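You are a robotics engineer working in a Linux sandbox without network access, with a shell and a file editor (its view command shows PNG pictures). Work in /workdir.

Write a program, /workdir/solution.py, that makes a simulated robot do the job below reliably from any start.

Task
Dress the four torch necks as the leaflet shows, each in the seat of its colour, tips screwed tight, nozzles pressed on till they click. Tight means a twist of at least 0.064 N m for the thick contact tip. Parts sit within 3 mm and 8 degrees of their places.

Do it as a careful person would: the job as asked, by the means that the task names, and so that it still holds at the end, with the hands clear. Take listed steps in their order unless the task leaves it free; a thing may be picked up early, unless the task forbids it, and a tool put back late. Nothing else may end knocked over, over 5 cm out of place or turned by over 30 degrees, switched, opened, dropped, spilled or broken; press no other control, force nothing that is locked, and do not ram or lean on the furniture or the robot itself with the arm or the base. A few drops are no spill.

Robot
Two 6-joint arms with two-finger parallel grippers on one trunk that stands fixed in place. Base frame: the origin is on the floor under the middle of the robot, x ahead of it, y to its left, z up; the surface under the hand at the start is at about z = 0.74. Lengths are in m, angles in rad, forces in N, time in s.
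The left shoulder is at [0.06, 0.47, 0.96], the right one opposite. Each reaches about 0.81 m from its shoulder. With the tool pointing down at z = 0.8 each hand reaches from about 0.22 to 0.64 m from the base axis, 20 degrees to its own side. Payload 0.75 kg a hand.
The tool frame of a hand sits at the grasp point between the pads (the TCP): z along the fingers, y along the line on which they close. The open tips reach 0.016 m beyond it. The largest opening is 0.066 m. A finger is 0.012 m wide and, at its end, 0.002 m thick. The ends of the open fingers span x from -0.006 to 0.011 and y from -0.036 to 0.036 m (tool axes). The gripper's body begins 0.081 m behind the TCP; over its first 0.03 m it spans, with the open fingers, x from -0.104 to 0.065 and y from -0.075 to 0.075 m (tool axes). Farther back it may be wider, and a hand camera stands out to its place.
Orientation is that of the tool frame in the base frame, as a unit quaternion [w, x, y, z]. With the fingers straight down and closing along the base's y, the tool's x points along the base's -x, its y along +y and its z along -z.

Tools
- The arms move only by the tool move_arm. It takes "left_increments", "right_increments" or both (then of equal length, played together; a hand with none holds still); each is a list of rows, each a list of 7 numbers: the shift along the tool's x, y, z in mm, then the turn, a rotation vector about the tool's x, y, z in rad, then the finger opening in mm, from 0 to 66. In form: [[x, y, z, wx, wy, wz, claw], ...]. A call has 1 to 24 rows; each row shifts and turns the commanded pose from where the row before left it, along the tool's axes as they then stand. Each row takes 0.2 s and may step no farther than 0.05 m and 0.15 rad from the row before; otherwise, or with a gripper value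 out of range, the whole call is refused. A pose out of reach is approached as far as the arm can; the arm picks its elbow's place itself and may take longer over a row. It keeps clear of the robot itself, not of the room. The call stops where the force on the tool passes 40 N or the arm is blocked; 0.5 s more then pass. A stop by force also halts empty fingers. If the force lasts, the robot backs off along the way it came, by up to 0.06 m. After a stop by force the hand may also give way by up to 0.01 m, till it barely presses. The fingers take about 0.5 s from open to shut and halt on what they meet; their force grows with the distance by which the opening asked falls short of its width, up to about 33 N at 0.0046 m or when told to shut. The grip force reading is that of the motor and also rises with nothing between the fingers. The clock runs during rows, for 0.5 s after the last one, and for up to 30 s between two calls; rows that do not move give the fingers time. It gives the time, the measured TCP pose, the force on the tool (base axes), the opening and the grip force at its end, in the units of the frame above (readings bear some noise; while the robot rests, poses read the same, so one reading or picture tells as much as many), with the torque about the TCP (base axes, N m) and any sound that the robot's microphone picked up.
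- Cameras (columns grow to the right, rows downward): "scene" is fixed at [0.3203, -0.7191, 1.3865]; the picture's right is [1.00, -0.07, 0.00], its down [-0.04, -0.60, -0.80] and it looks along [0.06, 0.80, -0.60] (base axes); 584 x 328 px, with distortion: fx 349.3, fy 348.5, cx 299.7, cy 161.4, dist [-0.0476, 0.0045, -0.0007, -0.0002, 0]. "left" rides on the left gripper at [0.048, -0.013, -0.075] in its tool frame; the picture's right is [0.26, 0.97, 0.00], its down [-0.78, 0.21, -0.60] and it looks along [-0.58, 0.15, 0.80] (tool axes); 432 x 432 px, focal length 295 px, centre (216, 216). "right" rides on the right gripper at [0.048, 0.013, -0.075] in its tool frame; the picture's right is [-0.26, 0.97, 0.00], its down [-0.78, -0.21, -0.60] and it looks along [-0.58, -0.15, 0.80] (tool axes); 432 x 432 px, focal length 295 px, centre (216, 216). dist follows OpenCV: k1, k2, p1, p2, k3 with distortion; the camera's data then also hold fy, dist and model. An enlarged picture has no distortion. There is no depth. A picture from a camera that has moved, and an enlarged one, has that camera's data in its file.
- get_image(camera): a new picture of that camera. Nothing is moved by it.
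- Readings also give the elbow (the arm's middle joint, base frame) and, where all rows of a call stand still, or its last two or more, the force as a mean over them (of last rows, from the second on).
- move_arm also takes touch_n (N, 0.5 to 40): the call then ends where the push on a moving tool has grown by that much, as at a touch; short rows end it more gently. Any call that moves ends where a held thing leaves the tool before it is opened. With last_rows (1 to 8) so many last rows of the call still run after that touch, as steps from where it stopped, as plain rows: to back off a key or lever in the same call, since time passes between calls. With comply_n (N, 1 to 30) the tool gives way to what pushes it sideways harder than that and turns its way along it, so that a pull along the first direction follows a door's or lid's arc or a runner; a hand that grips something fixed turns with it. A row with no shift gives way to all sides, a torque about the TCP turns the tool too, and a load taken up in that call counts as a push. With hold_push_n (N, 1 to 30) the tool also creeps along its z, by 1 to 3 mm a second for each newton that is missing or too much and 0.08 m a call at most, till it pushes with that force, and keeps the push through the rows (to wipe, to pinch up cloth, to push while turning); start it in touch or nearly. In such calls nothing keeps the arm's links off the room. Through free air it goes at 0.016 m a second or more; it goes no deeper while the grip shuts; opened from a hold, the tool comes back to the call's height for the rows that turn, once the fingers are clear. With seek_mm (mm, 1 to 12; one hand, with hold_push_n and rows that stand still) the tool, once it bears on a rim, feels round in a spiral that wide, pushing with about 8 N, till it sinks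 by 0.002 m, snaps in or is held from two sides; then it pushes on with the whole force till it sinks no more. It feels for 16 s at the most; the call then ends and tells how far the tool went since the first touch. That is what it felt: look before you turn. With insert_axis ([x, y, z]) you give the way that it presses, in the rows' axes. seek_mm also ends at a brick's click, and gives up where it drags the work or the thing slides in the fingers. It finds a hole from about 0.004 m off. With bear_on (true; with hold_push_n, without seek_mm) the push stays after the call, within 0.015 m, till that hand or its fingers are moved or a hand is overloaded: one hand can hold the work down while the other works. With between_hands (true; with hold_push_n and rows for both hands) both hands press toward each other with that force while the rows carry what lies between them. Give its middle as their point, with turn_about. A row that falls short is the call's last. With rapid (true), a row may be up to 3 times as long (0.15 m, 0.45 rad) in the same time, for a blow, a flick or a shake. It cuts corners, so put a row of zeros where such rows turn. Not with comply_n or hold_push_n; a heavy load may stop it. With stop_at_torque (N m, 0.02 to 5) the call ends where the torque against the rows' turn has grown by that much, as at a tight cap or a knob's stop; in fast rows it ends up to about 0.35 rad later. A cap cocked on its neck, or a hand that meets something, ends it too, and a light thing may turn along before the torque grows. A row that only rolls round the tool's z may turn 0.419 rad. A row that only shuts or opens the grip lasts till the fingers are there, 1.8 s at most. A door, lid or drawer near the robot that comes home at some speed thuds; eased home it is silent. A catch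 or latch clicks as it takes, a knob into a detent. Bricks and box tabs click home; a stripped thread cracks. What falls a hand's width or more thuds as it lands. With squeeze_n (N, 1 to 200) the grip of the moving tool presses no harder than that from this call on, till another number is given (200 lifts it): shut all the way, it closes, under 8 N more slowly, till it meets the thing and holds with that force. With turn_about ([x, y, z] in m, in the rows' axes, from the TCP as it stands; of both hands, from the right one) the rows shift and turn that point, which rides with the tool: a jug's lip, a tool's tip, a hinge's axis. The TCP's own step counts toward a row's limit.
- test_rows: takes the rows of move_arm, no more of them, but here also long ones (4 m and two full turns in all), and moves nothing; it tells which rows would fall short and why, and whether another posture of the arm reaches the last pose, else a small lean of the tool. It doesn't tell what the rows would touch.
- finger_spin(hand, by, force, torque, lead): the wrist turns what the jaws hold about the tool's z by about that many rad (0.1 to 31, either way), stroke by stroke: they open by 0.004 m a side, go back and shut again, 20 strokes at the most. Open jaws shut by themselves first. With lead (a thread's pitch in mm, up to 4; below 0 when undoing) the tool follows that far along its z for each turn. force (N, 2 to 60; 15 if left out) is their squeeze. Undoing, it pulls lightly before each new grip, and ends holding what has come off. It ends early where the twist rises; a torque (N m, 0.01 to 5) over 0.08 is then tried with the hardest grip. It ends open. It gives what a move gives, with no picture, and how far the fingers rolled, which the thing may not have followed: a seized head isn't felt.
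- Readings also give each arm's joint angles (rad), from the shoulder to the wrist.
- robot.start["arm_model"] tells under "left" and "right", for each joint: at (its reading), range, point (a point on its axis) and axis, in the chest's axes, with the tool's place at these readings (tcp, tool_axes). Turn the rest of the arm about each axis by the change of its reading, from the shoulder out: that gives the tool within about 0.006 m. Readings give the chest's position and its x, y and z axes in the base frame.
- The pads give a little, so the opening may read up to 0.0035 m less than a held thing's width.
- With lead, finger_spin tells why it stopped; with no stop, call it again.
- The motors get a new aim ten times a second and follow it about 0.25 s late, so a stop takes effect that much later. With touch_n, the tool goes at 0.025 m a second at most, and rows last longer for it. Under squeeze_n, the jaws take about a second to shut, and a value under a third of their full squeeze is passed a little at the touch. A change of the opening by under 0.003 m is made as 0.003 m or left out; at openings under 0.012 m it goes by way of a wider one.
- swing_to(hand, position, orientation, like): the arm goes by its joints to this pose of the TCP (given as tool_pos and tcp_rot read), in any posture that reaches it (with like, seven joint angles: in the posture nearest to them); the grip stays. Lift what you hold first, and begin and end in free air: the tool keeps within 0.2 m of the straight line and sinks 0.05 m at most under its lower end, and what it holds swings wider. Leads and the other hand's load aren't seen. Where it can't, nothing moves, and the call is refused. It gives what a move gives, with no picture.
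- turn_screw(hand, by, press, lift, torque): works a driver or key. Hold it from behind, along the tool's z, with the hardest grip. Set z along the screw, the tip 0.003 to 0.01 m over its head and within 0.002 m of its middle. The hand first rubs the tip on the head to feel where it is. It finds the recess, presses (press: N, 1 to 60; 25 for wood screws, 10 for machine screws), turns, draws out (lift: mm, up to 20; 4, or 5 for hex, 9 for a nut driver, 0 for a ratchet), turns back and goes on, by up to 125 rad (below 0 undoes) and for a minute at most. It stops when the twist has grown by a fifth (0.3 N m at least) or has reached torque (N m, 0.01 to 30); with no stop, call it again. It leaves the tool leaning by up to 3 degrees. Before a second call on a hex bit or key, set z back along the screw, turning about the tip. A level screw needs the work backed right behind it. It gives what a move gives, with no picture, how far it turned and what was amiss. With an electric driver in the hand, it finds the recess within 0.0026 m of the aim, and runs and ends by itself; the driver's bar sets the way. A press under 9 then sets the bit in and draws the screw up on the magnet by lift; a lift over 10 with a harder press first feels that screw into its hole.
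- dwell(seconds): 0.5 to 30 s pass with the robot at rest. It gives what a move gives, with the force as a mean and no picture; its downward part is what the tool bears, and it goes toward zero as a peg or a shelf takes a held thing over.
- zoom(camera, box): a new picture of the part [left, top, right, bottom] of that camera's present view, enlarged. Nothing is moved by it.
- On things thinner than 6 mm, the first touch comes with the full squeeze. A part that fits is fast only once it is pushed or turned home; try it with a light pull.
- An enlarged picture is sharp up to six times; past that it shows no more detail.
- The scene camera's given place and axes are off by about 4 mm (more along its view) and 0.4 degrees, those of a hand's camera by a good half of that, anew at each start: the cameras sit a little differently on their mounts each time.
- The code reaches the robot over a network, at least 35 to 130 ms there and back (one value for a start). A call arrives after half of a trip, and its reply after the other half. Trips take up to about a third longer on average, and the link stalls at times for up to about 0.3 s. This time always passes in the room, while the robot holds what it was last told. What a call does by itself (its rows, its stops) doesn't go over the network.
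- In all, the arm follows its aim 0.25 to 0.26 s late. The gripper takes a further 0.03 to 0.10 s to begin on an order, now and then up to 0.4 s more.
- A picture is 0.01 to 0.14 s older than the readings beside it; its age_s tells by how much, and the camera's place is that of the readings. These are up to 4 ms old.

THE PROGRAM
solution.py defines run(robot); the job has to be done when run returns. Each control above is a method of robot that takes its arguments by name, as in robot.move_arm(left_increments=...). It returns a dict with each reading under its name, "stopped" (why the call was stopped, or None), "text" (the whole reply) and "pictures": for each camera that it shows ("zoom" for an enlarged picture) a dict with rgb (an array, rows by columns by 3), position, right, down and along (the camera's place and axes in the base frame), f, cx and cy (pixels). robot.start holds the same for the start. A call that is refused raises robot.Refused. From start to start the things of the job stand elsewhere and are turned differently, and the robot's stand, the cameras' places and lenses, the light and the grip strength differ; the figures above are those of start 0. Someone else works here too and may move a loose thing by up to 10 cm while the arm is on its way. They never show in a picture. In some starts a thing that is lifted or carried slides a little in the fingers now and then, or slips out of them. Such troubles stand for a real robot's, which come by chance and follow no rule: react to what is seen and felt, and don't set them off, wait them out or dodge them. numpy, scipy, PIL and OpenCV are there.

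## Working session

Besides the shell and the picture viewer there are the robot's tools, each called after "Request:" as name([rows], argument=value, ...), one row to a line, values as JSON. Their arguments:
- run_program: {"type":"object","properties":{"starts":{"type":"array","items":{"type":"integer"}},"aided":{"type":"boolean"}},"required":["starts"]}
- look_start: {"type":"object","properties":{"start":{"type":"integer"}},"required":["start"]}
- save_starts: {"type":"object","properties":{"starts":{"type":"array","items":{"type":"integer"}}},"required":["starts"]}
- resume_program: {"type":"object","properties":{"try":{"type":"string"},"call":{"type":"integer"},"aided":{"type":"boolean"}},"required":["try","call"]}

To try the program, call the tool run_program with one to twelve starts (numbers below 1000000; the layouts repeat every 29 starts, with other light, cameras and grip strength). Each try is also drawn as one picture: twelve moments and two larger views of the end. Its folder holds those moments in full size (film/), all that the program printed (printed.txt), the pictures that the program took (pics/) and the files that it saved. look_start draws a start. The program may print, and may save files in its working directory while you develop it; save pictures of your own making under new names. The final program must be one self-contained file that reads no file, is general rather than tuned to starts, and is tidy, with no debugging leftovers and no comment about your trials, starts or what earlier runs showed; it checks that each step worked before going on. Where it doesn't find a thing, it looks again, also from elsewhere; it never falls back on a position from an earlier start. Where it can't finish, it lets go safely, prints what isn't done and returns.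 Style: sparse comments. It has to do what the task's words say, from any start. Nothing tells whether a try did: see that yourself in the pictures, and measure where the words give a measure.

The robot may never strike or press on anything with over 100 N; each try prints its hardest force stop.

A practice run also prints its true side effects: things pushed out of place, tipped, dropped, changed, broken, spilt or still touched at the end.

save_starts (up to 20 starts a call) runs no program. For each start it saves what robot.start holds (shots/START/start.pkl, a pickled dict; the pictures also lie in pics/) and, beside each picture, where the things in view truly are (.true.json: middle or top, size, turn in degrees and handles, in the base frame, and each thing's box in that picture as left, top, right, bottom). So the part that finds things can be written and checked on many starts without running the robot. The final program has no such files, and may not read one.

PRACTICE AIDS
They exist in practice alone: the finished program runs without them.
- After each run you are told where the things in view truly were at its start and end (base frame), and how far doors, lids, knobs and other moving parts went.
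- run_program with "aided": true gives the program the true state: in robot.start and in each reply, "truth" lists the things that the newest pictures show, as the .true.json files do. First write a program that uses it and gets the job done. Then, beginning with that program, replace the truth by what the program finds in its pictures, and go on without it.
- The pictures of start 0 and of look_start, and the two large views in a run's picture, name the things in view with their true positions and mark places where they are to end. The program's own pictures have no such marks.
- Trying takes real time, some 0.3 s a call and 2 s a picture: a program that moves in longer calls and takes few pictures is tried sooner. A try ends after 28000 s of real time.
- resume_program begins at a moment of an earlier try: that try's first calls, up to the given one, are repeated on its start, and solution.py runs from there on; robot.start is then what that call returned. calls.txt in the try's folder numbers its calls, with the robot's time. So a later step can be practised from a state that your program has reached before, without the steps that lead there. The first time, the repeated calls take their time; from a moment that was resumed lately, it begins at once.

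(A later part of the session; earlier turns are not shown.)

View /workdir/v/a.png

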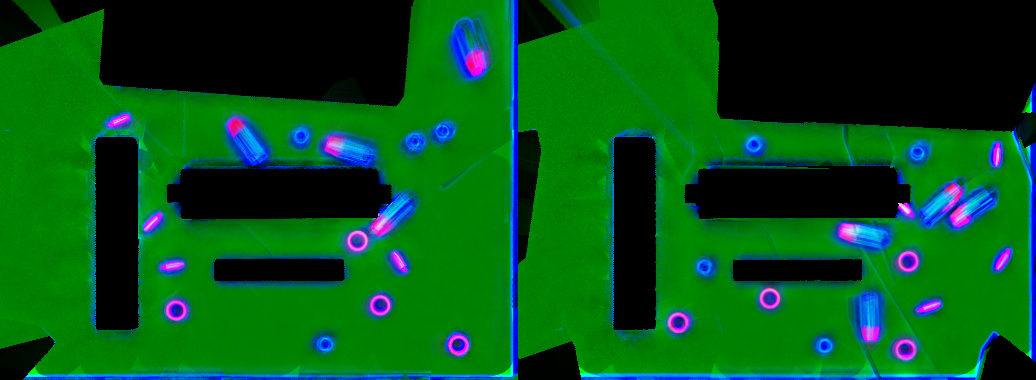

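```bash
cd /workdir && ls && wc -l src/*.py && cat mk && cat src/kin.py src/view.py
```

```text
__pycache__
ba.pkl
ba.py
ba2.py
cal.py
cal2.py
d007.pkl
e1.py
e10.py
e11.py
e12.py
e13.py
e14.py
e15.py
e16.py
e17.py
e18.py
e19.py
e2.py
e20.py
e21.py
e3.py
e4.py
e5.py
e6.py
e7.py
e8.py
e9.py
fing.py
lg.py
lib.py
m.py
mk
mont.py
off.py
pics
plot.py
rect.py
runs
shots
solution.py
src
src_old1
start0
t1.py
t10.py
t11.py
t12.py
t13.py
t14.py
t15.py
t2.py
t20.py
t21.py
t22.py
t23.py
t24.py
t3.py
t4.py
t5.py
t6.py
t7.py
t8.py
t9.py
v
x1.py
x2.py
x3.py
  205 src/arm.py
   68 src/bench.py
   45 src/dev.py
  120 src/find.py
  146 src/kin.py
   69 src/parts.py
   49 src/plan.py
  177 src/shapes.py
  185 src/view.py
   84 src/world.py
 1148 total
#!/bin/bash
cd /workdir
S=""; for m in kin view shapes world arm bench parts find plan skills job; do [ -f src/$m.py ] && S="$S src/$m.py"; done
cat $S src/dev.py > lib.py
cat lib.py "$@" > solution.py; python -m py_compile solution.py
import numpy as np
import cv2
from scipy.spatial import ConvexHull
from scipy.spatial.transform import Rotation

HANDS = ("left", "right")
SIGN = {"left": np.array([-1, 1, 1, -1, 1, -1.0]), "right": np.ones(6)}
SHOULDER = {"left": np.array([0.06, 0.47, 0.96]), "right": np.array([0.06, -0.47, 0.96])}
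Q_LOW = np.array([-3.05, -1.81, 0.04, -3.05, -1.83, -3.05])
Q_HIGH = np.array([3.05, 1.22, 3.10, 3.05, 2.19, 3.05])
ELBOW_X, UPPER, FORE, HAND = 0.0595, 0.3, 0.3, 0.1998
EX, EY, EZ = np.eye(3)


def unit(v):
    return np.asarray(v, float) / np.linalg.norm(v, axis=-1, keepdims=True)


def rot(v):
    return cv2.Rodrigues(np.asarray(v, float))[0]


def turn(a, i, j):
    R = np.zeros(np.shape(a) + (3, 3))
    R[..., i, i] = R[..., j, j] = np.cos(a)
    R[..., j, i] = np.sin(a)
    R[..., i, j] = -R[..., j, i]
    R[..., 3 - i - j, 3 - i - j] = 1
    return R


def rx(a):
    return turn(a, 1, 2)


def ry(a):
    return turn(a, 2, 0)


def rz(a):
    return turn(a, 0, 1)


def rotvec(R):
    return Rotation.from_matrix(R).as_rotvec()


def wrap(a, period=2 * np.pi):
    return (a + period / 2) % period - period / 2


def pose(R=np.eye(3), p=(0, 0, 0)):
    T = np.zeros(np.broadcast_shapes(np.shape(R)[:-2], np.shape(p)[:-1]) + (4, 4))
    T[..., :3, :3], T[..., :3, 3], T[..., 3, 3] = R, p, 1
    return T


def inv(T):
    R = np.swapaxes(T[..., :3, :3], -1, -2)
    return pose(R, -(R @ T[..., :3, 3:])[..., 0])


def apply(T, X):
    X = np.asarray(X, float)
    p = T[..., :3, 3]
    return X @ np.swapaxes(T[..., :3, :3], -1, -2) + (p if X.ndim == 1 else p[..., None, :])


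def shifted(T, d):
    return pose(T[..., :3, :3], T[..., :3, 3] + d)


def backed(T, d):
    return shifted(T, -d * T[..., :3, 2])


def nudged(T, x):
    """T turned about its own origin by x[3:] and shifted by x[:3], in the outer axes."""
    return pose(rot(x[3:6]) @ T[:3, :3], T[:3, 3] + x[:3])


def offset(A, B):
    """The nudge that takes pose A to pose B."""
    R = B[..., :3, :3] @ np.swapaxes(A[..., :3, :3], -1, -2)
    return np.concatenate([B[..., :3, 3] - A[..., :3, 3], rotvec(R)], -1)


def chain(hand, q):
    """Elbow, wrist, the axes of the six joints and the tool's pose."""
    q = np.moveaxis(np.asarray(q, float), -1, 0)
    base = rz(q[0])
    elbow = SHOULDER[hand] + base @ ry(q[1]) @ (ELBOW_X, 0, UPPER)
    fore = base @ ry(q[1] + q[2])
    wrist = elbow + fore[..., 2] * FORE
    rolled = fore @ rz(q[3])
    R = rolled @ ry(q[4]) @ rz(q[5])
    axes = base[..., 2], base[..., 1], base[..., 1], fore[..., 2], rolled[..., 1], R[..., 2]
    return elbow, wrist, axes, pose(R, wrist + R[..., 2] * HAND)


def fk(hand, q):
    return chain(hand, q)[3]


def jacobian(hand, q, point=(0, 0, 0)):
    """How a point of the tool moves with each joint."""
    elbow, wrist, axes, T = chain(hand, q)
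    return np.cross(axes, apply(T, point) - np.array([SHOULDER[hand]] * 2 + [elbow] + [wrist] * 3)).T


def gravity_torques(hand, q):
    elbow, wrist, axes, T = chain(hand, q)
    upper, fore, tool = elbow - SHOULDER[hand], wrist - elbow, T[..., :3, :3] @ (-0.008, 0, 0.09)
    moments = {4: 0.75 * tool, 2: 0.75 * tool + 1.175 * fore, 1: 0.75 * tool + 1.175 * fore + 2.03 * upper}
    out = np.zeros(np.shape(q))
    for j, m in moments.items():
        out[..., j] = 9.81 * (m[..., 0] * axes[j][..., 1] - m[..., 1] * axes[j][..., 0])
    return out


def ik(hand, T, flip):
    """Joints for a tool pose, with the wrist bent one way (flip = 1) or the other (-1); NaN beyond the arm's length."""
    w = T[..., :3, 3] - T[..., :3, 2] * HAND - SHOULDER[hand]
    a, lean = np.hypot(ELBOW_X, UPPER), np.arctan2(ELBOW_X, UPPER)
    c = ((w ** 2).sum(-1) - a * a - FORE ** 2) / (2 * a * FORE)
    bend = np.arccos(np.where(np.abs(c) < 1, c, np.nan))
    q0, q2 = np.arctan2(w[..., 1], w[..., 0]), bend + lean
    q1 = np.arctan2(np.hypot(w[..., 0], w[..., 1]), w[..., 2]) - np.arctan2(FORE * np.sin(bend), a + FORE * np.cos(bend)) - lean
    W = ry(-q1 - q2) @ rz(-q0) @ T[..., :3, :3]
    return np.stack([q0, q1, q2, np.arctan2(flip * W[..., 1, 2], flip * W[..., 0, 2]), flip * np.arccos(np.clip(W[..., 2, 2], -1, 1)),
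                     np.arctan2(flip * W[..., 2, 1], -flip * W[..., 2, 0])], -1)


def ease(q):
    """From 0 at a joint limit or a singular posture to 1 well away from them; -1 out of reach."""
    parts = [np.abs(q[..., 4]) / 0.5, (q[..., 2] - 0.42) / 0.45, np.minimum(q - Q_LOW, Q_HIGH - q).min(-1) / 0.4]
    return np.nan_to_num(np.minimum(np.min(parts, 0), 1), nan=-1)


def aim(azimuth, tilt, roll=0.0):
    """Tool axes: fingers down, leaned by tilt toward the azimuth, then rolled about their own length."""
    return rz(azimuth) @ ry(np.pi - tilt) @ rz(roll)


def combinations(*values):
    return [g.ravel() for g in np.meshgrid(*values, indexing="ij")]


BRIGHT, DARK, COLOURED, ANY, WARM = range(5)


class View:
    """A picture with its lens; T is the camera's pose, blocked marks pixels that show the own fingers."""

    def __init__(self, pic, T=None, gain=None):
        raw = np.asarray(pic["rgb"], np.float32)
        self.gain = self.grey_gain(raw) if gain is None else gain
        self.rgb = raw * self.gain
        self.h, self.w = raw.shape[:2]
        self.f = np.array([pic["f"], pic.get("fy", pic["f"])], float)
        self.c = np.array([pic["cx"], pic["cy"]], float)
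        self.dist = np.asarray(pic["dist"], float) if pic.get("dist") is not None else None
        axes = np.column_stack([pic["right"], pic["down"], pic["along"]])
        self.given = pose(Rotation.from_matrix(axes).as_matrix(), pic["position"])
        self.T = self.given if T is None else T
        self.blocked = np.zeros((self.h, self.w), np.uint8)

    @staticmethod
    def grey_gain(raw):
        px = raw[::3, ::3].reshape(-1, 3)
        px = px[(px.min(1) > 70) & (px.max(1) < 245) & (np.ptp(px, axis=1) < 0.25 * px.max(1))]
        if len(px) < 200:
            return np.ones(3, np.float32)
        return (1 / np.median(px / px.mean(1, keepdims=True), axis=0)).astype(np.float32)

    def project(self, X, T=None):
        T = self.T if T is None else T
        P = (np.asarray(X, float) - T[:3, 3]) @ T[:3, :3]
        xy = P[..., :2] / np.maximum(P[..., 2:], 1e-3)
        if self.dist is not None:
            k1, k2, p1, p2, k3 = self.dist
            x, y = np.clip(xy[..., 0], -2, 2), np.clip(xy[..., 1], -2, 2)
            r2 = x * x + y * y
            g = 1 + r2 * (k1 + r2 * (k2 + r2 * k3))
            xy = np.stack([x * g + 2 * p1 * x * y + p2 * (r2 + 2 * x * x),
                           y * g + p1 * (r2 + 2 * y * y) + 2 * p2 * x * y], -1)
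        return xy * self.f + self.c

    def rays(self, uv):
        uv = np.asarray(uv, float)
        xy = (uv - self.c) / self.f
        if self.dist is not None:
            xy = cv2.undistortPoints(xy.reshape(-1, 1, 2), np.eye(3), self.dist).reshape(uv.shape)
        return np.concatenate([xy, np.ones_like(xy[..., :1])], -1) @ self.T[:3, :3].T

    def on_plane(self, uv, z):
        d = self.rays(uv)
        return self.T[:3, 3] + d * (z - self.T[2, 3]) / np.minimum(d[..., 2:], -1e-3)

    def depth(self, X):
        return (np.asarray(X) - self.T[:3, 3]) @ self.T[:3, 2]

    def sample(self, img, uv, border=cv2.BORDER_REPLICATE):
        m = np.clip(uv - 0.5, -1e4, 1e4).astype(np.float32).reshape(len(uv), -1, 2)
        out = cv2.remap(img, m, None, cv2.INTER_LINEAR, borderMode=border)
        return out.reshape(uv.shape[:-1] + img.shape[2:])

    def covered(self, solids):
        """Marks the blocked pixels and those that show one of these convex solids."""
        mask = self.blocked.copy()
        for X in solids:
            X = np.vstack([X, np.linspace(X, X.mean(0), 4).reshape(-1, 3)])
            X = X[self.depth(X) > 0.004]
            if len(X) > 2:
                hull = cv2.convexHull(np.clip(self.project(X), -2e4, 2e4).astype(np.int32))
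                cv2.fillConvexPoly(mask, hull, 1)
                cv2.polylines(mask, [hull], True, 1, int(self.f[0] / 60) + 1)
        return mask

    def free(self, uv, masked=True):
        u, v = uv[..., 0], uv[..., 1]
        inside = (u > 2) & (v > 2) & (u < self.w - 2) & (v < self.h - 2)
        if not masked:
            return inside
        return inside & (self.blocked[np.clip(v, 0, self.h - 1).astype(int), np.clip(u, 0, self.w - 1).astype(int)] == 0)

    def find_edges(self, E, reach, T=None, masked=True):
        """Looks across each model edge point for the picture's edge: indices, places, normals."""
        X, tangent, out, kind = E[:, :3], E[:, 3:6], E[:, 6:9], E[:, 9]
        uv = self.project(X, T)
        along = self.project(X + 1e-4 * tangent, T) - uv
        along /= np.linalg.norm(along, axis=1, keepdims=True) + 1e-12
        normal = np.column_stack([along[:, 1], -along[:, 0]])
        normal *= np.where(((self.project(X + 1e-4 * out, T) - uv) * normal).sum(1) < 0, -1, 1)[:, None]
        idx = np.flatnonzero(self.free(uv, masked))
        if not len(idx):
            return idx, np.zeros((0, 2)), np.zeros((0, 2))
        uv, along, normal, kind = uv[idx], along[idx], normal[idx], kind[idx, None]
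        s = np.arange(-np.ceil(reach) - 2.5, np.ceil(reach) + 2.6, 0.5)
        grid = (uv[:, None, None] + s[None, :, None, None] * normal[:, None, None]
                + np.array([-1.2, 0, 1.2])[None, None, :, None] * along[:, None, None])
        p = self.sample(self.rgb, grid).mean(2)
        p = np.concatenate([p, np.ptp(p, axis=2, keepdims=True)], 2)
        g = (p[:, :-4] + p[:, 1:-3] - p[:, 3:-1] - p[:, 4:]) / 3
        s = s[2:-2]
        lum = g[..., :3].mean(2)
        g = np.select([kind == BRIGHT, kind == DARK, kind == COLOURED, kind == WARM],
                      [lum, -lum, g[..., 3], g[..., 0] - g[..., 2]], np.sqrt((g[..., :3] ** 2).mean(2)))
        peak = (g[:, 1:-1] >= g[:, :-2]) & (g[:, 1:-1] > g[:, 2:])
        score = peak * np.sqrt(np.maximum(g[:, 1:-1], 0)) * np.exp(-0.5 * (s[1:-1] / reach) ** 2)
        k = score.argmax(1) + 1
        rows = np.arange(len(k))
        a, b, c = g[rows, k - 1], g[rows, k], g[rows, k + 1]
        found = uv + (s[k] + 0.25 * (a - c) / np.minimum(a - 2 * b + c, -1e-6))[:, None] * normal
        ok = (score.max(1) > 0) & (b > 3.5) & self.free(found, masked)
        return idx[ok], found[ok], normal[ok]


def edge_rows(X, tangent, out, kind):
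    E = np.empty((len(X), 10))
    E[:, :3], E[:, 3:6], E[:, 6:9], E[:, 9] = X, tangent, out, kind
    return E


def moved(T, E):
    R = T[:3, :3].T
    return np.column_stack([apply(T, E[:, :3]), E[:, 3:6] @ R, E[:, 6:9] @ R, E[:, 9]])


def line_edge(a, b, out, kind, n):
    a, b = np.asarray(a, float), np.asarray(b, float)
    return edge_rows(a + np.outer((np.arange(n) + 0.8) / (n + 0.6), b - a), unit(b - a), out, kind)


def circle_edge(centre, r, kind, n, way=1):
    a = (np.arange(n) + 0.5) * 2 * np.pi / n
    e = np.column_stack([np.cos(a), np.sin(a), 0 * a])
    return edge_rows(centre + r * e, np.cross(EZ, e), way * e, kind)


def rect_edge(centre, hx, hy, kind, nx, ny):
    c = np.asarray(centre, float)
    return np.vstack([line_edge(c + (s * hx, -hy, 0), c + (s * hx, hy, 0), s * EX, kind, ny) for s in (-1, 1)]
                     + [line_edge(c + (-hx, s * hy, 0), c + (hx, s * hy, 0), s * EY, kind, nx) for s in (-1, 1)])


def box_outline(lo, hi, eye, kind, counts, foot=True):
    """The outline of an axis-parallel box as seen from eye."""
    ends, out = np.array([lo, hi], float), []
    facing = np.array([eye < ends[0], eye > ends[1]])
    for k in range(3):
        i, j = (k + 1) % 3, (k + 2) % 3
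        for si in (0, 1):
            for sj in (0, 1):
                if facing[si, i] != facing[sj, j]:
                    a, b, n = np.zeros(3), np.zeros(3), np.zeros(3)
                    a[[i, j, k]] = ends[si, i], ends[sj, j], ends[0, k]
                    b[[i, j, k]] = ends[si, i], ends[sj, j], ends[1, k]
                    n[[i, j]] = 2 * si - 1, 2 * sj - 1
                    if foot or n[2] >= 0:
                        out.append(line_edge(a, b, n, kind, counts[k]))
    return np.vstack(out) if out else np.zeros((0, 10))


def behind_box(X, eye, lo, hi):
    d = X - eye
    d = np.where(np.abs(d) < 1e-9, 1e-9, d)
    t = np.sort(np.stack([(np.add(lo, 5e-4) - eye) / d, (np.subtract(hi, 5e-4) - eye) / d]), axis=0)
    return np.maximum(t[0].max(-1), 0) < np.minimum(t[1].min(-1), 1)


def behind_post(X, eye, xy, r, z0, z1):
    d = X - eye
    dz = np.where(np.abs(d[..., 2]) < 1e-9, 1e-9, d[..., 2])
    ta, tb = (z0 - eye[2]) / dz, (z1 - eye[2]) / dz
    lo, hi = np.maximum(np.minimum(ta, tb), 0), np.minimum(np.maximum(ta, tb), 1)
    e = np.asarray(xy) - eye[:2]
    t = np.clip(d[..., :2] @ e / np.maximum((d[..., :2] ** 2).sum(-1), 1e-12), lo, np.maximum(lo, hi))
    return (lo < hi) & (np.linalg.norm(t[..., None] * d[..., :2] - e, axis=-1) < r)


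def solve(residuals, x, sigma, x0, scale, steps=4, plain=False):
    """Robust Gauss-Newton with a Gaussian prior; gives x, the residuals and the information."""
    x, sigma = np.array(x, float), np.asarray(sigma, float)
    for _ in range(steps):
        r = residuals(x)
        J = np.column_stack([(residuals(x + 1e-6 * e) - r) / 1e-6 for e in np.eye(len(x))])
        w = np.ones(len(r)) / scale ** 2 / (1 if plain else (1 + (r / scale) ** 2) ** 2)
        H = J.T @ (J * w[:, None])
        x -= np.linalg.solve(H + np.diag(sigma ** -2), J.T @ (w * r) + (x - x0) / sigma ** 2)
    return x, residuals(x), H
```

```bash
cd /workdir && cat src/shapes.py src/world.py src/arm.py
```

```text
# The world frame has the base's heights, its origin under the middle of the rail and y along the rail.
TABLE = 0.74
RAIL_TOP = 0.7715
RAIL = np.array([(-0.035, -0.145, TABLE), (0.035, 0.145, RAIL_TOP)])
TIP_REST = np.array([(-0.1289, -0.0949, TABLE), (-0.1011, 0.0949, 0.7516)])
HOLDER = np.array([(-0.1997, 0.2176, TABLE), (0.0797, 0.2725, 0.7628)])
RAIL_LUGS = np.array([(-0.012, -0.167, TABLE), (0.012, 0.167, 0.749)])
NEIGHBOURS = [np.array([(-0.3, -1, TABLE), (0.6, -0.44, 0.88)]), np.array([(-0.3, 0.46, TABLE), (0.6, 1, 0.85)])]
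WORK_AREA = np.array([(-0.279, -0.357), (0.29, 0.42)])
LEAFLET_WIDTH = 0.42
POCKETS = np.array([(0.07 * i - 0.165, 0.245, 0.7436) for i in range(4)])
SEATS = np.array([(0, 0.072 * (1.5 - i), RAIL_TOP) for i in range(4)])
LABELS = SEATS + (-0.0254, 0, 0.0006)


def fixture_edges(eye):
    E = [box_outline(*TIP_REST, eye, COLOURED, (6, 24, 3)), box_outline(*HOLDER, eye, DARK, (24, 6, 3), False),
         rect_edge((0, 0, RAIL_TOP), *RAIL[1, :2], ANY, 8, 20)]
    for i in range(4):
        E += [rect_edge(LABELS[i], 0.0076, 0.0201, DARK, 3, 7), rect_edge(LABELS[i], 0.0057, 0.0182, BRIGHT, 3, 7),
              rect_edge(SEATS[i], 0.0075, 0.0097, DARK, 4, 4),
              circle_edge(np.array((-0.115, 0.048 * (1.5 - i), TIP_REST[1, 2])), 0.004, DARK, 10)]
    return np.vstack(E)


class Shape:
    """A body of revolution about z, with the origin at its lower end. Sizes are given in mm.

    profile: corners (r, z, look of the face that follows), round the section with the body on the left;
    posts: cylinders (r, z0, z1) that enclose it; marks: circles (r, z, outward r, outward z, look) on its faces.
    """

    def __init__(self, name, profile, posts, marks=()):
        self.name = name
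        self.corners = 1e-3 * np.array([p[:2] for p in profile], float)
        self.looks = [p[2] for p in profile]
        self.posts = 1e-3 * np.array(posts, float)
        self.marks = marks
        self.radius, self.length = self.corners.max(0)
        d = np.roll(self.corners, -1, 0) - self.corners
        self.normals = np.column_stack([d[:, 1], -d[:, 0]]) / np.linalg.norm(d, axis=1)[:, None]
        section = np.zeros((int(self.length * 1e4) + 12, int(self.radius * 1e4) + 12), np.uint8)
        cv2.fillPoly(section, [np.round(self.corners * 1e4 + (0, 5)).astype(np.int32)], 1)
        self.section = cv2.erode(section, np.ones((5, 5), np.uint8))
        self.shell = np.vstack([circle_edge(z * EZ, r, 0, 12)[:, :3] for r, z0, z1 in self.posts
                                for z in np.linspace(z0, z1, int((z1 - z0) / 0.009) + 2)])

    def distance(self, P):
        rho, z = np.hypot(P[..., 0], P[..., 1]), P[..., 2]
        out = np.inf
        for r, z0, z1 in self.posts:
            a, b = rho - r, np.maximum(z0 - z, z - z1)
            out = np.minimum(out, np.hypot(np.maximum(a, 0), np.maximum(b, 0)) + np.minimum(np.maximum(a, b), 0))
        return out

    def covers(self, T, X, eye):
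        P, e = apply(inv(T), X), apply(inv(T), eye)
        return np.any([behind_post(P, e, (0, 0), r + 0.0006, z0, z1) for r, z0, z1 in self.posts], 0)

    def hides(self, X, eye):
        d = eye - X
        steps = np.arange(0.001, np.hypot(self.length, 2 * self.radius), 0.001)
        P = X[:, None] + steps[:, None] * (d / np.linalg.norm(d, axis=1)[:, None])[:, None]
        rows = np.clip(P[..., 2] * 1e4 + 5, 0, len(self.section) - 1).astype(int)
        cols = np.minimum(np.hypot(P[..., 0], P[..., 1]) * 1e4, self.section.shape[1] - 1).astype(int)
        return self.section[rows, cols].any(1)

    def edges(self, eye, pitch):
        """The outline and the marks as seen from eye, in the body's frame."""
        E, far, side = [np.zeros((0, 10))], max(np.hypot(eye[0], eye[1]), 1e-6), np.arctan2(eye[1], eye[0])

        def ring(r, z, out, look):
            C = circle_edge(z * EZ, r, look, max(8, int(2 * np.pi * r / pitch)))
            radial = C[:, 6:9].copy()
            C[:, 6:9] = out[0] * radial + out[1] * EZ
            return C, lambda n: ((n[0] * radial + n[1] * EZ) * (eye - C[:, :3])).sum(1) > 0

        for k, ((r, z), n, look) in enumerate(zip(self.corners, self.normals, self.looks)):
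            (r1, z1), before = self.corners[(k + 1) % len(self.corners)], self.normals[k - 1]
            if look is not None and n[0] > 0.5 and z1 - z > 0.003:
                c = (r - (eye[2] - z) * n[1] / n[0]) / far
                for a in (side - np.arccos(c), side + np.arccos(c)) if abs(c) < 0.97 else ():
                    e = rz(a)[:, 0]
                    E.append(line_edge(r * e + z * EZ, r1 * e + z1 * EZ, e, look, int((z1 - z) / pitch) + 1))
            if look is not None and r > 0.002 and before[0] * n[1] - before[1] * n[0] > 0.3:
                C, facing = ring(r, z, before + n, look)
                E.append(C[facing(before) != facing(n)])
        for r, z, dr, dz, look in self.marks:
            C, facing = ring(1e-3 * r, 1e-3 * z, (dr, dz), look)
            E.append(C[facing((abs(dz), abs(dr)))])
        E = np.vstack(E)
        return E[~self.hides(E[:, :3], eye)]


NECK = Shape("neck", [(0, 0, None), (7, 0, None), (7, 19.9, None), (14, 19.9, ANY), (14, 26.9, ANY), (12, 29, ANY),
                      (12, 79, None), (14, 79, ANY), (14, 85, ANY), (10.5, 85, WARM), (10.5, 110.5, WARM),
                      (9, 112, WARM), (6.72, 112, WARM), (6.72, 133, WARM), (5.7, 134, WARM), (0, 134, None)],
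             [(11, 0, 20), (14, 20, 28), (12, 28, 79), (14, 79, 85), (10.5, 85, 112), (6.8, 112, 134)],
             [(10.5, 85.1, 0, -1, WARM), (5.7, 134, 1, 0, ANY), (4.8, 134, -1, 0, ANY), (14, 26.9, 1, 0, ANY),
              (12, 29.1, 0, -1, COLOURED)])
RING = Shape("ring", [(11.8, 0, WARM), (14.5, 0, WARM), (15, 0.5, WARM), (15, 9.5, WARM), (14.5, 10, WARM),
                      (11.8, 10, None), (11, 9.2, WARM), (11, 0.8, WARM)], [(15, 0, 10)])
DIFFUSER = Shape("diffuser", [(8, 0, ANY), (9.7, 0, ANY), (10.1, 0.4, ANY), (10.1, 18.7, BRIGHT), (9.7, 19.1, BRIGHT),
                              (8, 19.1, None), (7.2, 18.3, BRIGHT), (7.2, 0.8, None)], [(10.1, 0, 19)],
                 [(10.1, 18.75, 1, 0, BRIGHT), (7.4, 18.5, -1, 0, BRIGHT)])
TIP = Shape("tip", [(0, 0, None), (3.15, 0, WARM), (4, 1.6, None), (3.7, 2.2, WARM), (3.7, 8.5, None), (6, 8.5, WARM),
                    (6, 26.7, WARM), (3.5, 34.5, WARM), (0, 34.5, None)], [(4, 0, 8.5), (6, 8.5, 28), (5, 28, 34.5)])
NOZZLE = Shape("nozzle", [(11.7, 0, None), (13.8, 0, ANY), (13.8, 45.5, WARM), (10, 67.4, WARM), (7.5, 67.4, None),
                          (10.9, 45.5, None), (10.9, 0.8, None)], [(13.8, 0, 52), (12.3, 52, 67.4)],
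               [(13.8, 45.5, 0, -1, WARM)])


# A finger's cross-sections in the tool frame: z, the range of x, the range of y beyond half the opening.
FINGER = 1e-3 * np.array([(16, -1.6, 8.4, 0, 2.2), (-20, -14, 17, 3.4, 18.5), (-38, -25, 27, 5.2, 27), (-52, -29, 30, 6.5, 28),
                          (-70, -21, 21, 7, 28)])
# Boxes of the right gripper's body: slide, camera, bracket, wrist.
BODY = 1e-3 * np.array([[(-25, -76, -100), (25, 76, -70)], [(25, 0, -92), (62, 27, -68)],
                        [(-105, -26, -130), (-25, 26, -81)], [(-36, -32, -215), (28, 32, -100)]])


def finger_corners(opening, side, sections=FINGER):
    return np.array([(x, side * (opening / 2 + y), z) for z, x0, x1, y0, y1 in sections for x in (x0, x1) for y in (y0, y1)])


def finger_edges(opening):
    E = []
    for s in (-1, 1):
        a, b, c, d, e = 1e-3 * np.array([(8, 0, 16.1), (-1.2, 0, 16.1), (-21.1, 5.4, -40), (8.9, 3.4, 14), (16, 17.5, -20)]) \
            * (1, s, 1) + (0, s * opening / 2, 0)
        E += [line_edge(a, b, (0, -s, 1), DARK, 8), line_edge(b, c, (-1, -s, 0), DARK, 24),
              line_edge(d, e, (1, 0.3 * s, 0.5), DARK, 18)]
    return np.vstack(E)


def grid(*ranges):
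    """Points on the faces of a box, given as (from, to, largest step) for each axis."""
    axes = [np.linspace(a, b, int(np.ceil(abs(b - a) / step)) + 1) for a, b, step in ranges]
    P = np.stack(np.meshgrid(*axes, indexing="ij"), -1)
    skin = np.ones(P.shape[:3], bool)
    skin[1:-1, 1:-1, 1:-1] = False
    return P[skin]


def finger_shell():
    P = []
    for z in 1e-3 * np.array([16, 13, 9, 5, 0, -6, -13, -20, -28, -36, -44, -52, -61]):
        x0, x1, y0, y1 = (np.interp(-z, -FINGER[:, 0], FINGER[:, k]) for k in (1, 2, 3, 4))
        x0, x1 = min(x0, -0.004), max(x1, 0.011)
        step = 0.0052 if z > -0.001 else 0.011
        xs, ys = np.linspace(x0, x1, int((x1 - x0) / step) + 2), np.linspace(y0, y1, int((y1 - y0) / step) + 2)
        P += [(x, y, z) for x in xs for y in ys if x in (x0, x1) or y in (y0, y1)]
    return np.array(P)


FINGER_SHELL = finger_shell()
FINGER_PLANES = ConvexHull(finger_corners(0, 1)).equations
BODY_SHELL = np.vstack([grid(*[(a, b, 0.024 if lo[2] < -0.2 else 0.014) for a, b in zip(lo, hi)]) for lo, hi in BODY])


def gripper_shell(hand, opening):
    """Points on the gripper in the tool frame, and the room that each is to keep."""
    finger = FINGER_SHELL + opening / 2 * EY
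    P = np.vstack([finger, finger * (1, -1, 1), BODY_SHELL * (1, 1 if hand == "right" else -1, 1)])
    return P, np.clip(0.06 * (0.016 - P[:, 2]), 0, 0.006)


def behind_fingers(X, eye, opening, margin=0.0006):
    hidden = np.zeros(len(X), bool)
    for side in (-1, 1):
        a, b = (P * (1, side, 1) - opening / 2 * EY for P in (eye, X))
        start = FINGER_PLANES[:, :3] @ a + FINGER_PLANES[:, 3] - margin
        slope = (b - a) @ FINGER_PLANES[:, :3].T
        t = -start / np.where(np.abs(slope) < 1e-12, 1e-12, slope)
        hidden |= np.where(slope < 0, t, 0).max(1) < np.where(slope >= 0, t, 1).min(1)
    return hidden


class Thing:
    """A part: T is its pose in the world, or in the tool frame while it is held."""

    def __init__(self, shape, T, colour=None):
        self.shape, self.T, self.colour = shape, T, colour
        self.station = None
        self.known = shape not in (NECK, TIP)
        self.setbacks = []

    def __repr__(self):
        return f"{self.colour or ''} {self.shape.name}".strip()

    @property
    def middle(self):
        return apply(self.T, self.shape.length / 2 * EZ)

    @property
    def upright(self):
        return abs(self.T[2, 2]) > 0.8


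def box_distance(X, lo, hi):
    d = np.maximum(lo - X, X - hi)
    return np.sqrt((np.maximum(d, 0) ** 2).sum(-1)) + np.minimum(d.max(-1), 0)


def corners(lo, hi):
    return np.column_stack(combinations(*zip(lo, hi)))


class Leaflet:
    """A wedge whose front leans back from the y axis of T, between two values of y."""

    def __init__(self, T, lo, hi, slope=1.05, height=0.27):
        self.T, self.span = T, (lo, hi)
        run = height / np.tan(slope)
        self.corners = apply(T, [(x, y, z) for y in self.span for x, z in ((0, 0), (run, height), (2 * run, 0))])
        self.planes = ConvexHull(self.corners).equations

    def distance(self, X):
        return (X @ self.planes[:, :3].T + self.planes[:, 3]).max(-1)


class World:
    def __init__(self):
        self.things = []
        self.boxes = [RAIL, RAIL_LUGS, TIP_REST, HOLDER] + NEIGHBOURS
        self.leaflet = Leaflet(pose(p=(0.085, 0, TABLE)), -0.5, 0.6)

    def gaps(self, X, skip=(), within=0.035):
        """The distance of each point from the table and what stands on it; exact up to within."""
        flat = np.reshape(X, (-1, 3))
        out = np.minimum(flat[:, 2] - TABLE, within)
        i = np.flatnonzero(flat[:, 0] > self.leaflet.corners[:, 0].min() - within)
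        out[i] = np.minimum(out[i], self.leaflet.distance(flat[i]))
        low = np.flatnonzero(flat[:, 2] < 0.92 + within)
        P, d = flat[low], out[low]
        x, y, z = P.T.copy()

        def near(lo, hi):
            return np.flatnonzero((z < hi[2] + within) & (y > lo[1] - within) & (y < hi[1] + within)
                                  & (x > lo[0] - within) & (x < hi[0] + within))
        for lo, hi in self.boxes:
            i = near(lo, hi)
            d[i] = np.minimum(d[i], box_distance(P[i], lo, hi))
        for t in self.things:
            if t not in skip:
                ends = np.array([t.T[:3, 3], t.T[:3, 3] + t.shape.length * t.T[:3, 2]])
                i = near(ends.min(0) - t.shape.radius, ends.max(0) + t.shape.radius)
                if len(i):
                    d[i] = np.minimum(d[i], t.shape.distance((P[i] - t.T[:3, 3]) @ t.T[:3, :3]))
        out[low] = d
        return out.reshape(np.shape(X)[:-1])

    def hidden(self, X, eye, skip=()):
        out = behind_box(X, eye, *RAIL) | behind_box(X, eye, *HOLDER) | behind_box(X, eye, *TIP_REST)
        centre = X.mean(0)
        ray, size = unit(centre - eye), np.linalg.norm(X - centre, axis=1).max()
        for t in self.things:
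            if t not in skip and np.linalg.norm(np.cross(t.middle - eye, ray)) < size + t.shape.length:
                out |= t.shape.covers(t.T, X, eye)
        return out


class Link:
    """The robot and its newest readings."""

    def __init__(self, robot):
        self.robot, self.now = robot, robot.start

    def call(self, name, **args):
        reply = getattr(self.robot, name)(**args)
        if "clock" in reply:
            self.now = reply
        return reply


class Arm:
    """One arm. Joint vectors are readings; poses are true ones in the world frame, by way of the calibration."""

    # Spread of the errors: joint offsets, base pose, tool pose, sag of shoulder, elbow and wrist.
    SPREAD = np.array([.02, .01, .01, .06, .03, .06, .04, .04, .004, .008, .008, .1,
                       .001, .001, .001, .003, .003, .003, .0003, .001, .001])
    SLACK = np.radians([0.28, 0.72, 0.4, 0.15, 0.15, 0.2])
    DEAD = np.radians([0.02, 0.03, 0.04, 0.12, 0.12, 0.3])
    TRUST = np.array([0.7, 0.65, 0.6, 0.4, 0.4, 0.4])
    STIFFNESS = np.array([110, 250, 220, 80, 95, 30])
    DROOP = np.radians([0, 0.7, -0.1, 0.3, 0, 0])

    def __init__(self, link, hand):
        self.link, self.hand = link, hand
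        self.origin, self.errors, self.sights = np.eye(4), np.zeros(len(self.SPREAD)), []
        self.given_mount = inv(self.read_pose()) @ View(link.now["pictures"][hand]).given
        self.mount = self.given_mount
        self.claw, self.held, self.heard = 66.0, None, []
        self.resync()

    def reading(self, name):
        return self.link.now[f"{self.hand}_{name}"]

    def read_pose(self):
        return pose(Rotation.from_quat(np.roll(self.reading("tcp_rot"), -1)).as_matrix(), self.reading("tool_pos"))

    def joints_at(self, T):
        rough = np.delete(self.reading("joint angles"), 2) * SIGN[self.hand]
        q = ik(self.hand, T, np.copysign(1, rough[4]))
        return q if np.abs(q - rough).max() < 0.03 else rough

    @property
    def q(self):
        return self.joints_at(self.read_pose())

    @property
    def T(self):
        return self.model(self.q)

    @property
    def shoulder(self):
        return apply(self.origin, SHOULDER[self.hand] + self.errors[6:9])

    def resync(self, lead=0):
        """Infers the commanded joints from the readings and from how far each command leads its joint."""
        self.droop = self.DROOP.copy()
        self.cmd = self.q - self.droop + lead

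    def base(self, x):
        s = SHOULDER[self.hand]
        return self.origin @ nudged(pose(p=s), x[6:12]) @ pose(p=-s)

    def bend(self, q, x):
        return x[:6] + gravity_torques(self.hand, q) * (0, x[18], x[19], 0, x[20], 0)

    def model(self, q, x=None):
        x = self.errors if x is None else x
        return self.base(x) @ fk(self.hand, q + self.bend(q, x)) @ nudged(np.eye(4), x[12:18])

    def reach(self, T, flip=None):
        """The readings at which the tool is truly at T. Without flip, the wrist stays as near as it can to where it is."""
        x = self.errors
        if flip is None:
            both = [self.reach(T, f) for f in (1, -1)]
            return both[int(np.abs(both[1] - self.q).sum() < np.abs(both[0] - self.q).sum())]
        q = ik(self.hand, inv(self.base(x)) @ T @ inv(nudged(np.eye(4), x[12:18])), flip)
        return q - self.bend(q, x)

    def calibrate(self, q, camera, information):
        """Takes in a camera pose that was fitted to the fixtures and fits the arm's errors anew."""
        floor = np.diag([3e-4] * 3 + [1e-3] * 3) ** 2
        weight = np.linalg.cholesky(np.linalg.inv(np.linalg.inv(information + 1e-3 * np.eye(6)) + floor)).T
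        self.sights.append((q, camera, weight))
        qs, cameras, weights = map(np.array, zip(*self.sights))

        def residuals(x):
            return (weights @ offset(cameras, self.model(qs, x) @ self.mount)[..., None]).ravel() / 2.5
        self.errors = solve(residuals, self.errors, self.SPREAD * 2.5, 0, 1, 4, len(qs) < 4)[0]

    def picture(self, box=None, gain=None):
        if box is None:
            pic = self.link.call("get_image", camera=self.hand)["pictures"][self.hand]
        else:
            pic = self.link.call("zoom", camera=self.hand, box=[float(b) for b in box])["pictures"]["zoom"]
        view = View(pic, gain=gain)
        view.q = self.joints_at(view.given @ inv(self.given_mount))
        view.opening, view.arm = self.reading("opening"), self
        view.T = self.mount
        view.blocked = view.covered([finger_corners(view.opening, side, FINGER[:4]) for side in (-1, 1)])
        view.T = self.model(view.q) @ self.mount
        return view

    def fit_mount(self, views):
        """Places the camera on the hand by the edges of the own fingers."""
        x = np.zeros(6)
        for reach in (12, 8, 5, 3, 2):
            found = []
            for v in views:
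                E = finger_edges(v.opening)
                i, uv, n = v.find_edges(E, reach, nudged(self.given_mount, x), False)
                found.append((v, E[i, :3], uv, n))

            def residuals(y):
                T = nudged(self.given_mount, y)
                return np.concatenate([((v.project(X, T) - uv) * n).sum(1) for v, X, uv, n in found])
            x, r, _ = solve(residuals, x, [0.0015] * 3 + [0.003] * 3, 0, max(0.5, reach / 3), 2)
        self.mount = nudged(self.given_mount, x)
        return np.mean(np.abs(r) < 0.6)

    def send(self, path, **options):
        """Plays a list of commanded joint vectors; tells why it stopped, if it did."""
        poses = fk(self.hand, [self.cmd] + list(path))
        steps = inv(poses[:-1]) @ poses[1:]
        rows = np.column_stack([1e3 * steps[:, :3, 3], rotvec(steps[:, :3, :3]), np.full(len(steps), self.claw)]).tolist()
        for i in range(0, len(rows), 24):
            reply = self.link.call("move_arm", **{f"{self.hand}_increments": rows[i:i + 24]}, **options)
            self.heard += [line for line in reply["text"].splitlines() if line.startswith("heard")]
            if reply["stopped"]:
                self.cmd, self.droop = self.q, self.DROOP.copy()
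                return reply["stopped"]
        self.cmd = path[-1]
        return None

    def follow(self, targets, step=0.045, force=None, point=(0, 0, 0)):
        """Leads the joints through these readings, with their friction allowed for.

        In touch with something, force is what a point of the tool is to exert at the end.
        """
        path, last, start = [], self.cmd, self.q
        at = start
        for q in targets:
            move = np.where(np.abs(q - at) > self.DEAD, q - at, 0)
            at, lead = at + move, self.SLACK * np.sign(move)
            goal = at - self.droop + lead
            if force is not None:
                goal += (force @ self.base(self.errors)[:3, :3]) @ jacobian(self.hand, at, point) / self.STIFFNESS
            path += list(between(self.hand, last, goal, step, 0.14))
            last = goal
        stopped = self.send(path + [last])
        if not stopped and force is None:
            seen = self.cmd - self.q + self.droop
            slid = (self.q - start) * np.sign(lead) > self.DEAD
            held = np.clip(seen, -self.SLACK, self.SLACK) - seen
            if np.abs(np.diff([start] + list(targets), axis=0)).sum(0).max() > 0.3:
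                self.resync(lead)
            else:
                self.droop += np.where(slid, self.TRUST * (lead - seen), held)
        return stopped

    def glide(self, T, step=0.02, **options):
        """Moves the tool to T along a straight line."""
        A, targets = self.T, [self.q]
        d = offset(A, T)
        n = int(max(np.linalg.norm(d[:3]) / step, np.linalg.norm(d[3:]) / 0.12)) + 1
        for i in range(1, n + 1):
            both = [self.reach(nudged(A, d * i / n), flip) for flip in (1, -1)]
            targets.append(min(both, key=lambda q: np.abs(q - targets[-1]).sum()))
        if np.isnan(targets).any():
            return "out of reach"
        return self.follow(targets[1:], 1.5 * step, **options)

    def home_in(self, point, goal, within, weights=(1, 1, 1), tries=6):
        """Brings a point of the tool to goal, with as few joints moved as will do; gives the error left."""
        for k in range(tries + 1):
            e = (goal - apply(self.T, point)) * weights
            if np.linalg.norm(e) < within or k == tries:
                return np.linalg.norm(e)
            J = self.base(self.errors)[:3, :3] @ jacobian(self.hand, self.q, point) * np.array(weights)[:, None]
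            moves = [np.linalg.pinv(J * (*use, 0, 0, 0)) @ e for use in np.ndindex(2, 2, 2)][1:]
            move = min(moves, key=lambda m: ((J @ m - e) ** 2).sum() + (np.abs(m) > 1e-9).sum() * 1e-7)
            if self.follow([self.q + move]):
                return np.inf

    def grip(self, opening, squeeze=200):
        self.claw = float(np.clip(1e3 * opening, 0, 66))
        self.send([self.cmd] * 2, squeeze_n=squeeze)
        return self.reading("opening")


def between(hand, a, b, step, angle):
    """Joint vectors from a to b whose tool poses are at most a step and an angle apart."""
    n = 1
    while True:
        path = np.linspace(a, b, n + 1)
        poses = fk(hand, path)
        d = offset(poses[:-1], poses[1:])
        over = max(np.linalg.norm(d[:, :3], axis=1).max() / step, np.linalg.norm(d[:, 3:], axis=1).max() / angle)
        if over <= 1:
            return path[1:]
        n = max(n + 1, int(n * over))
```

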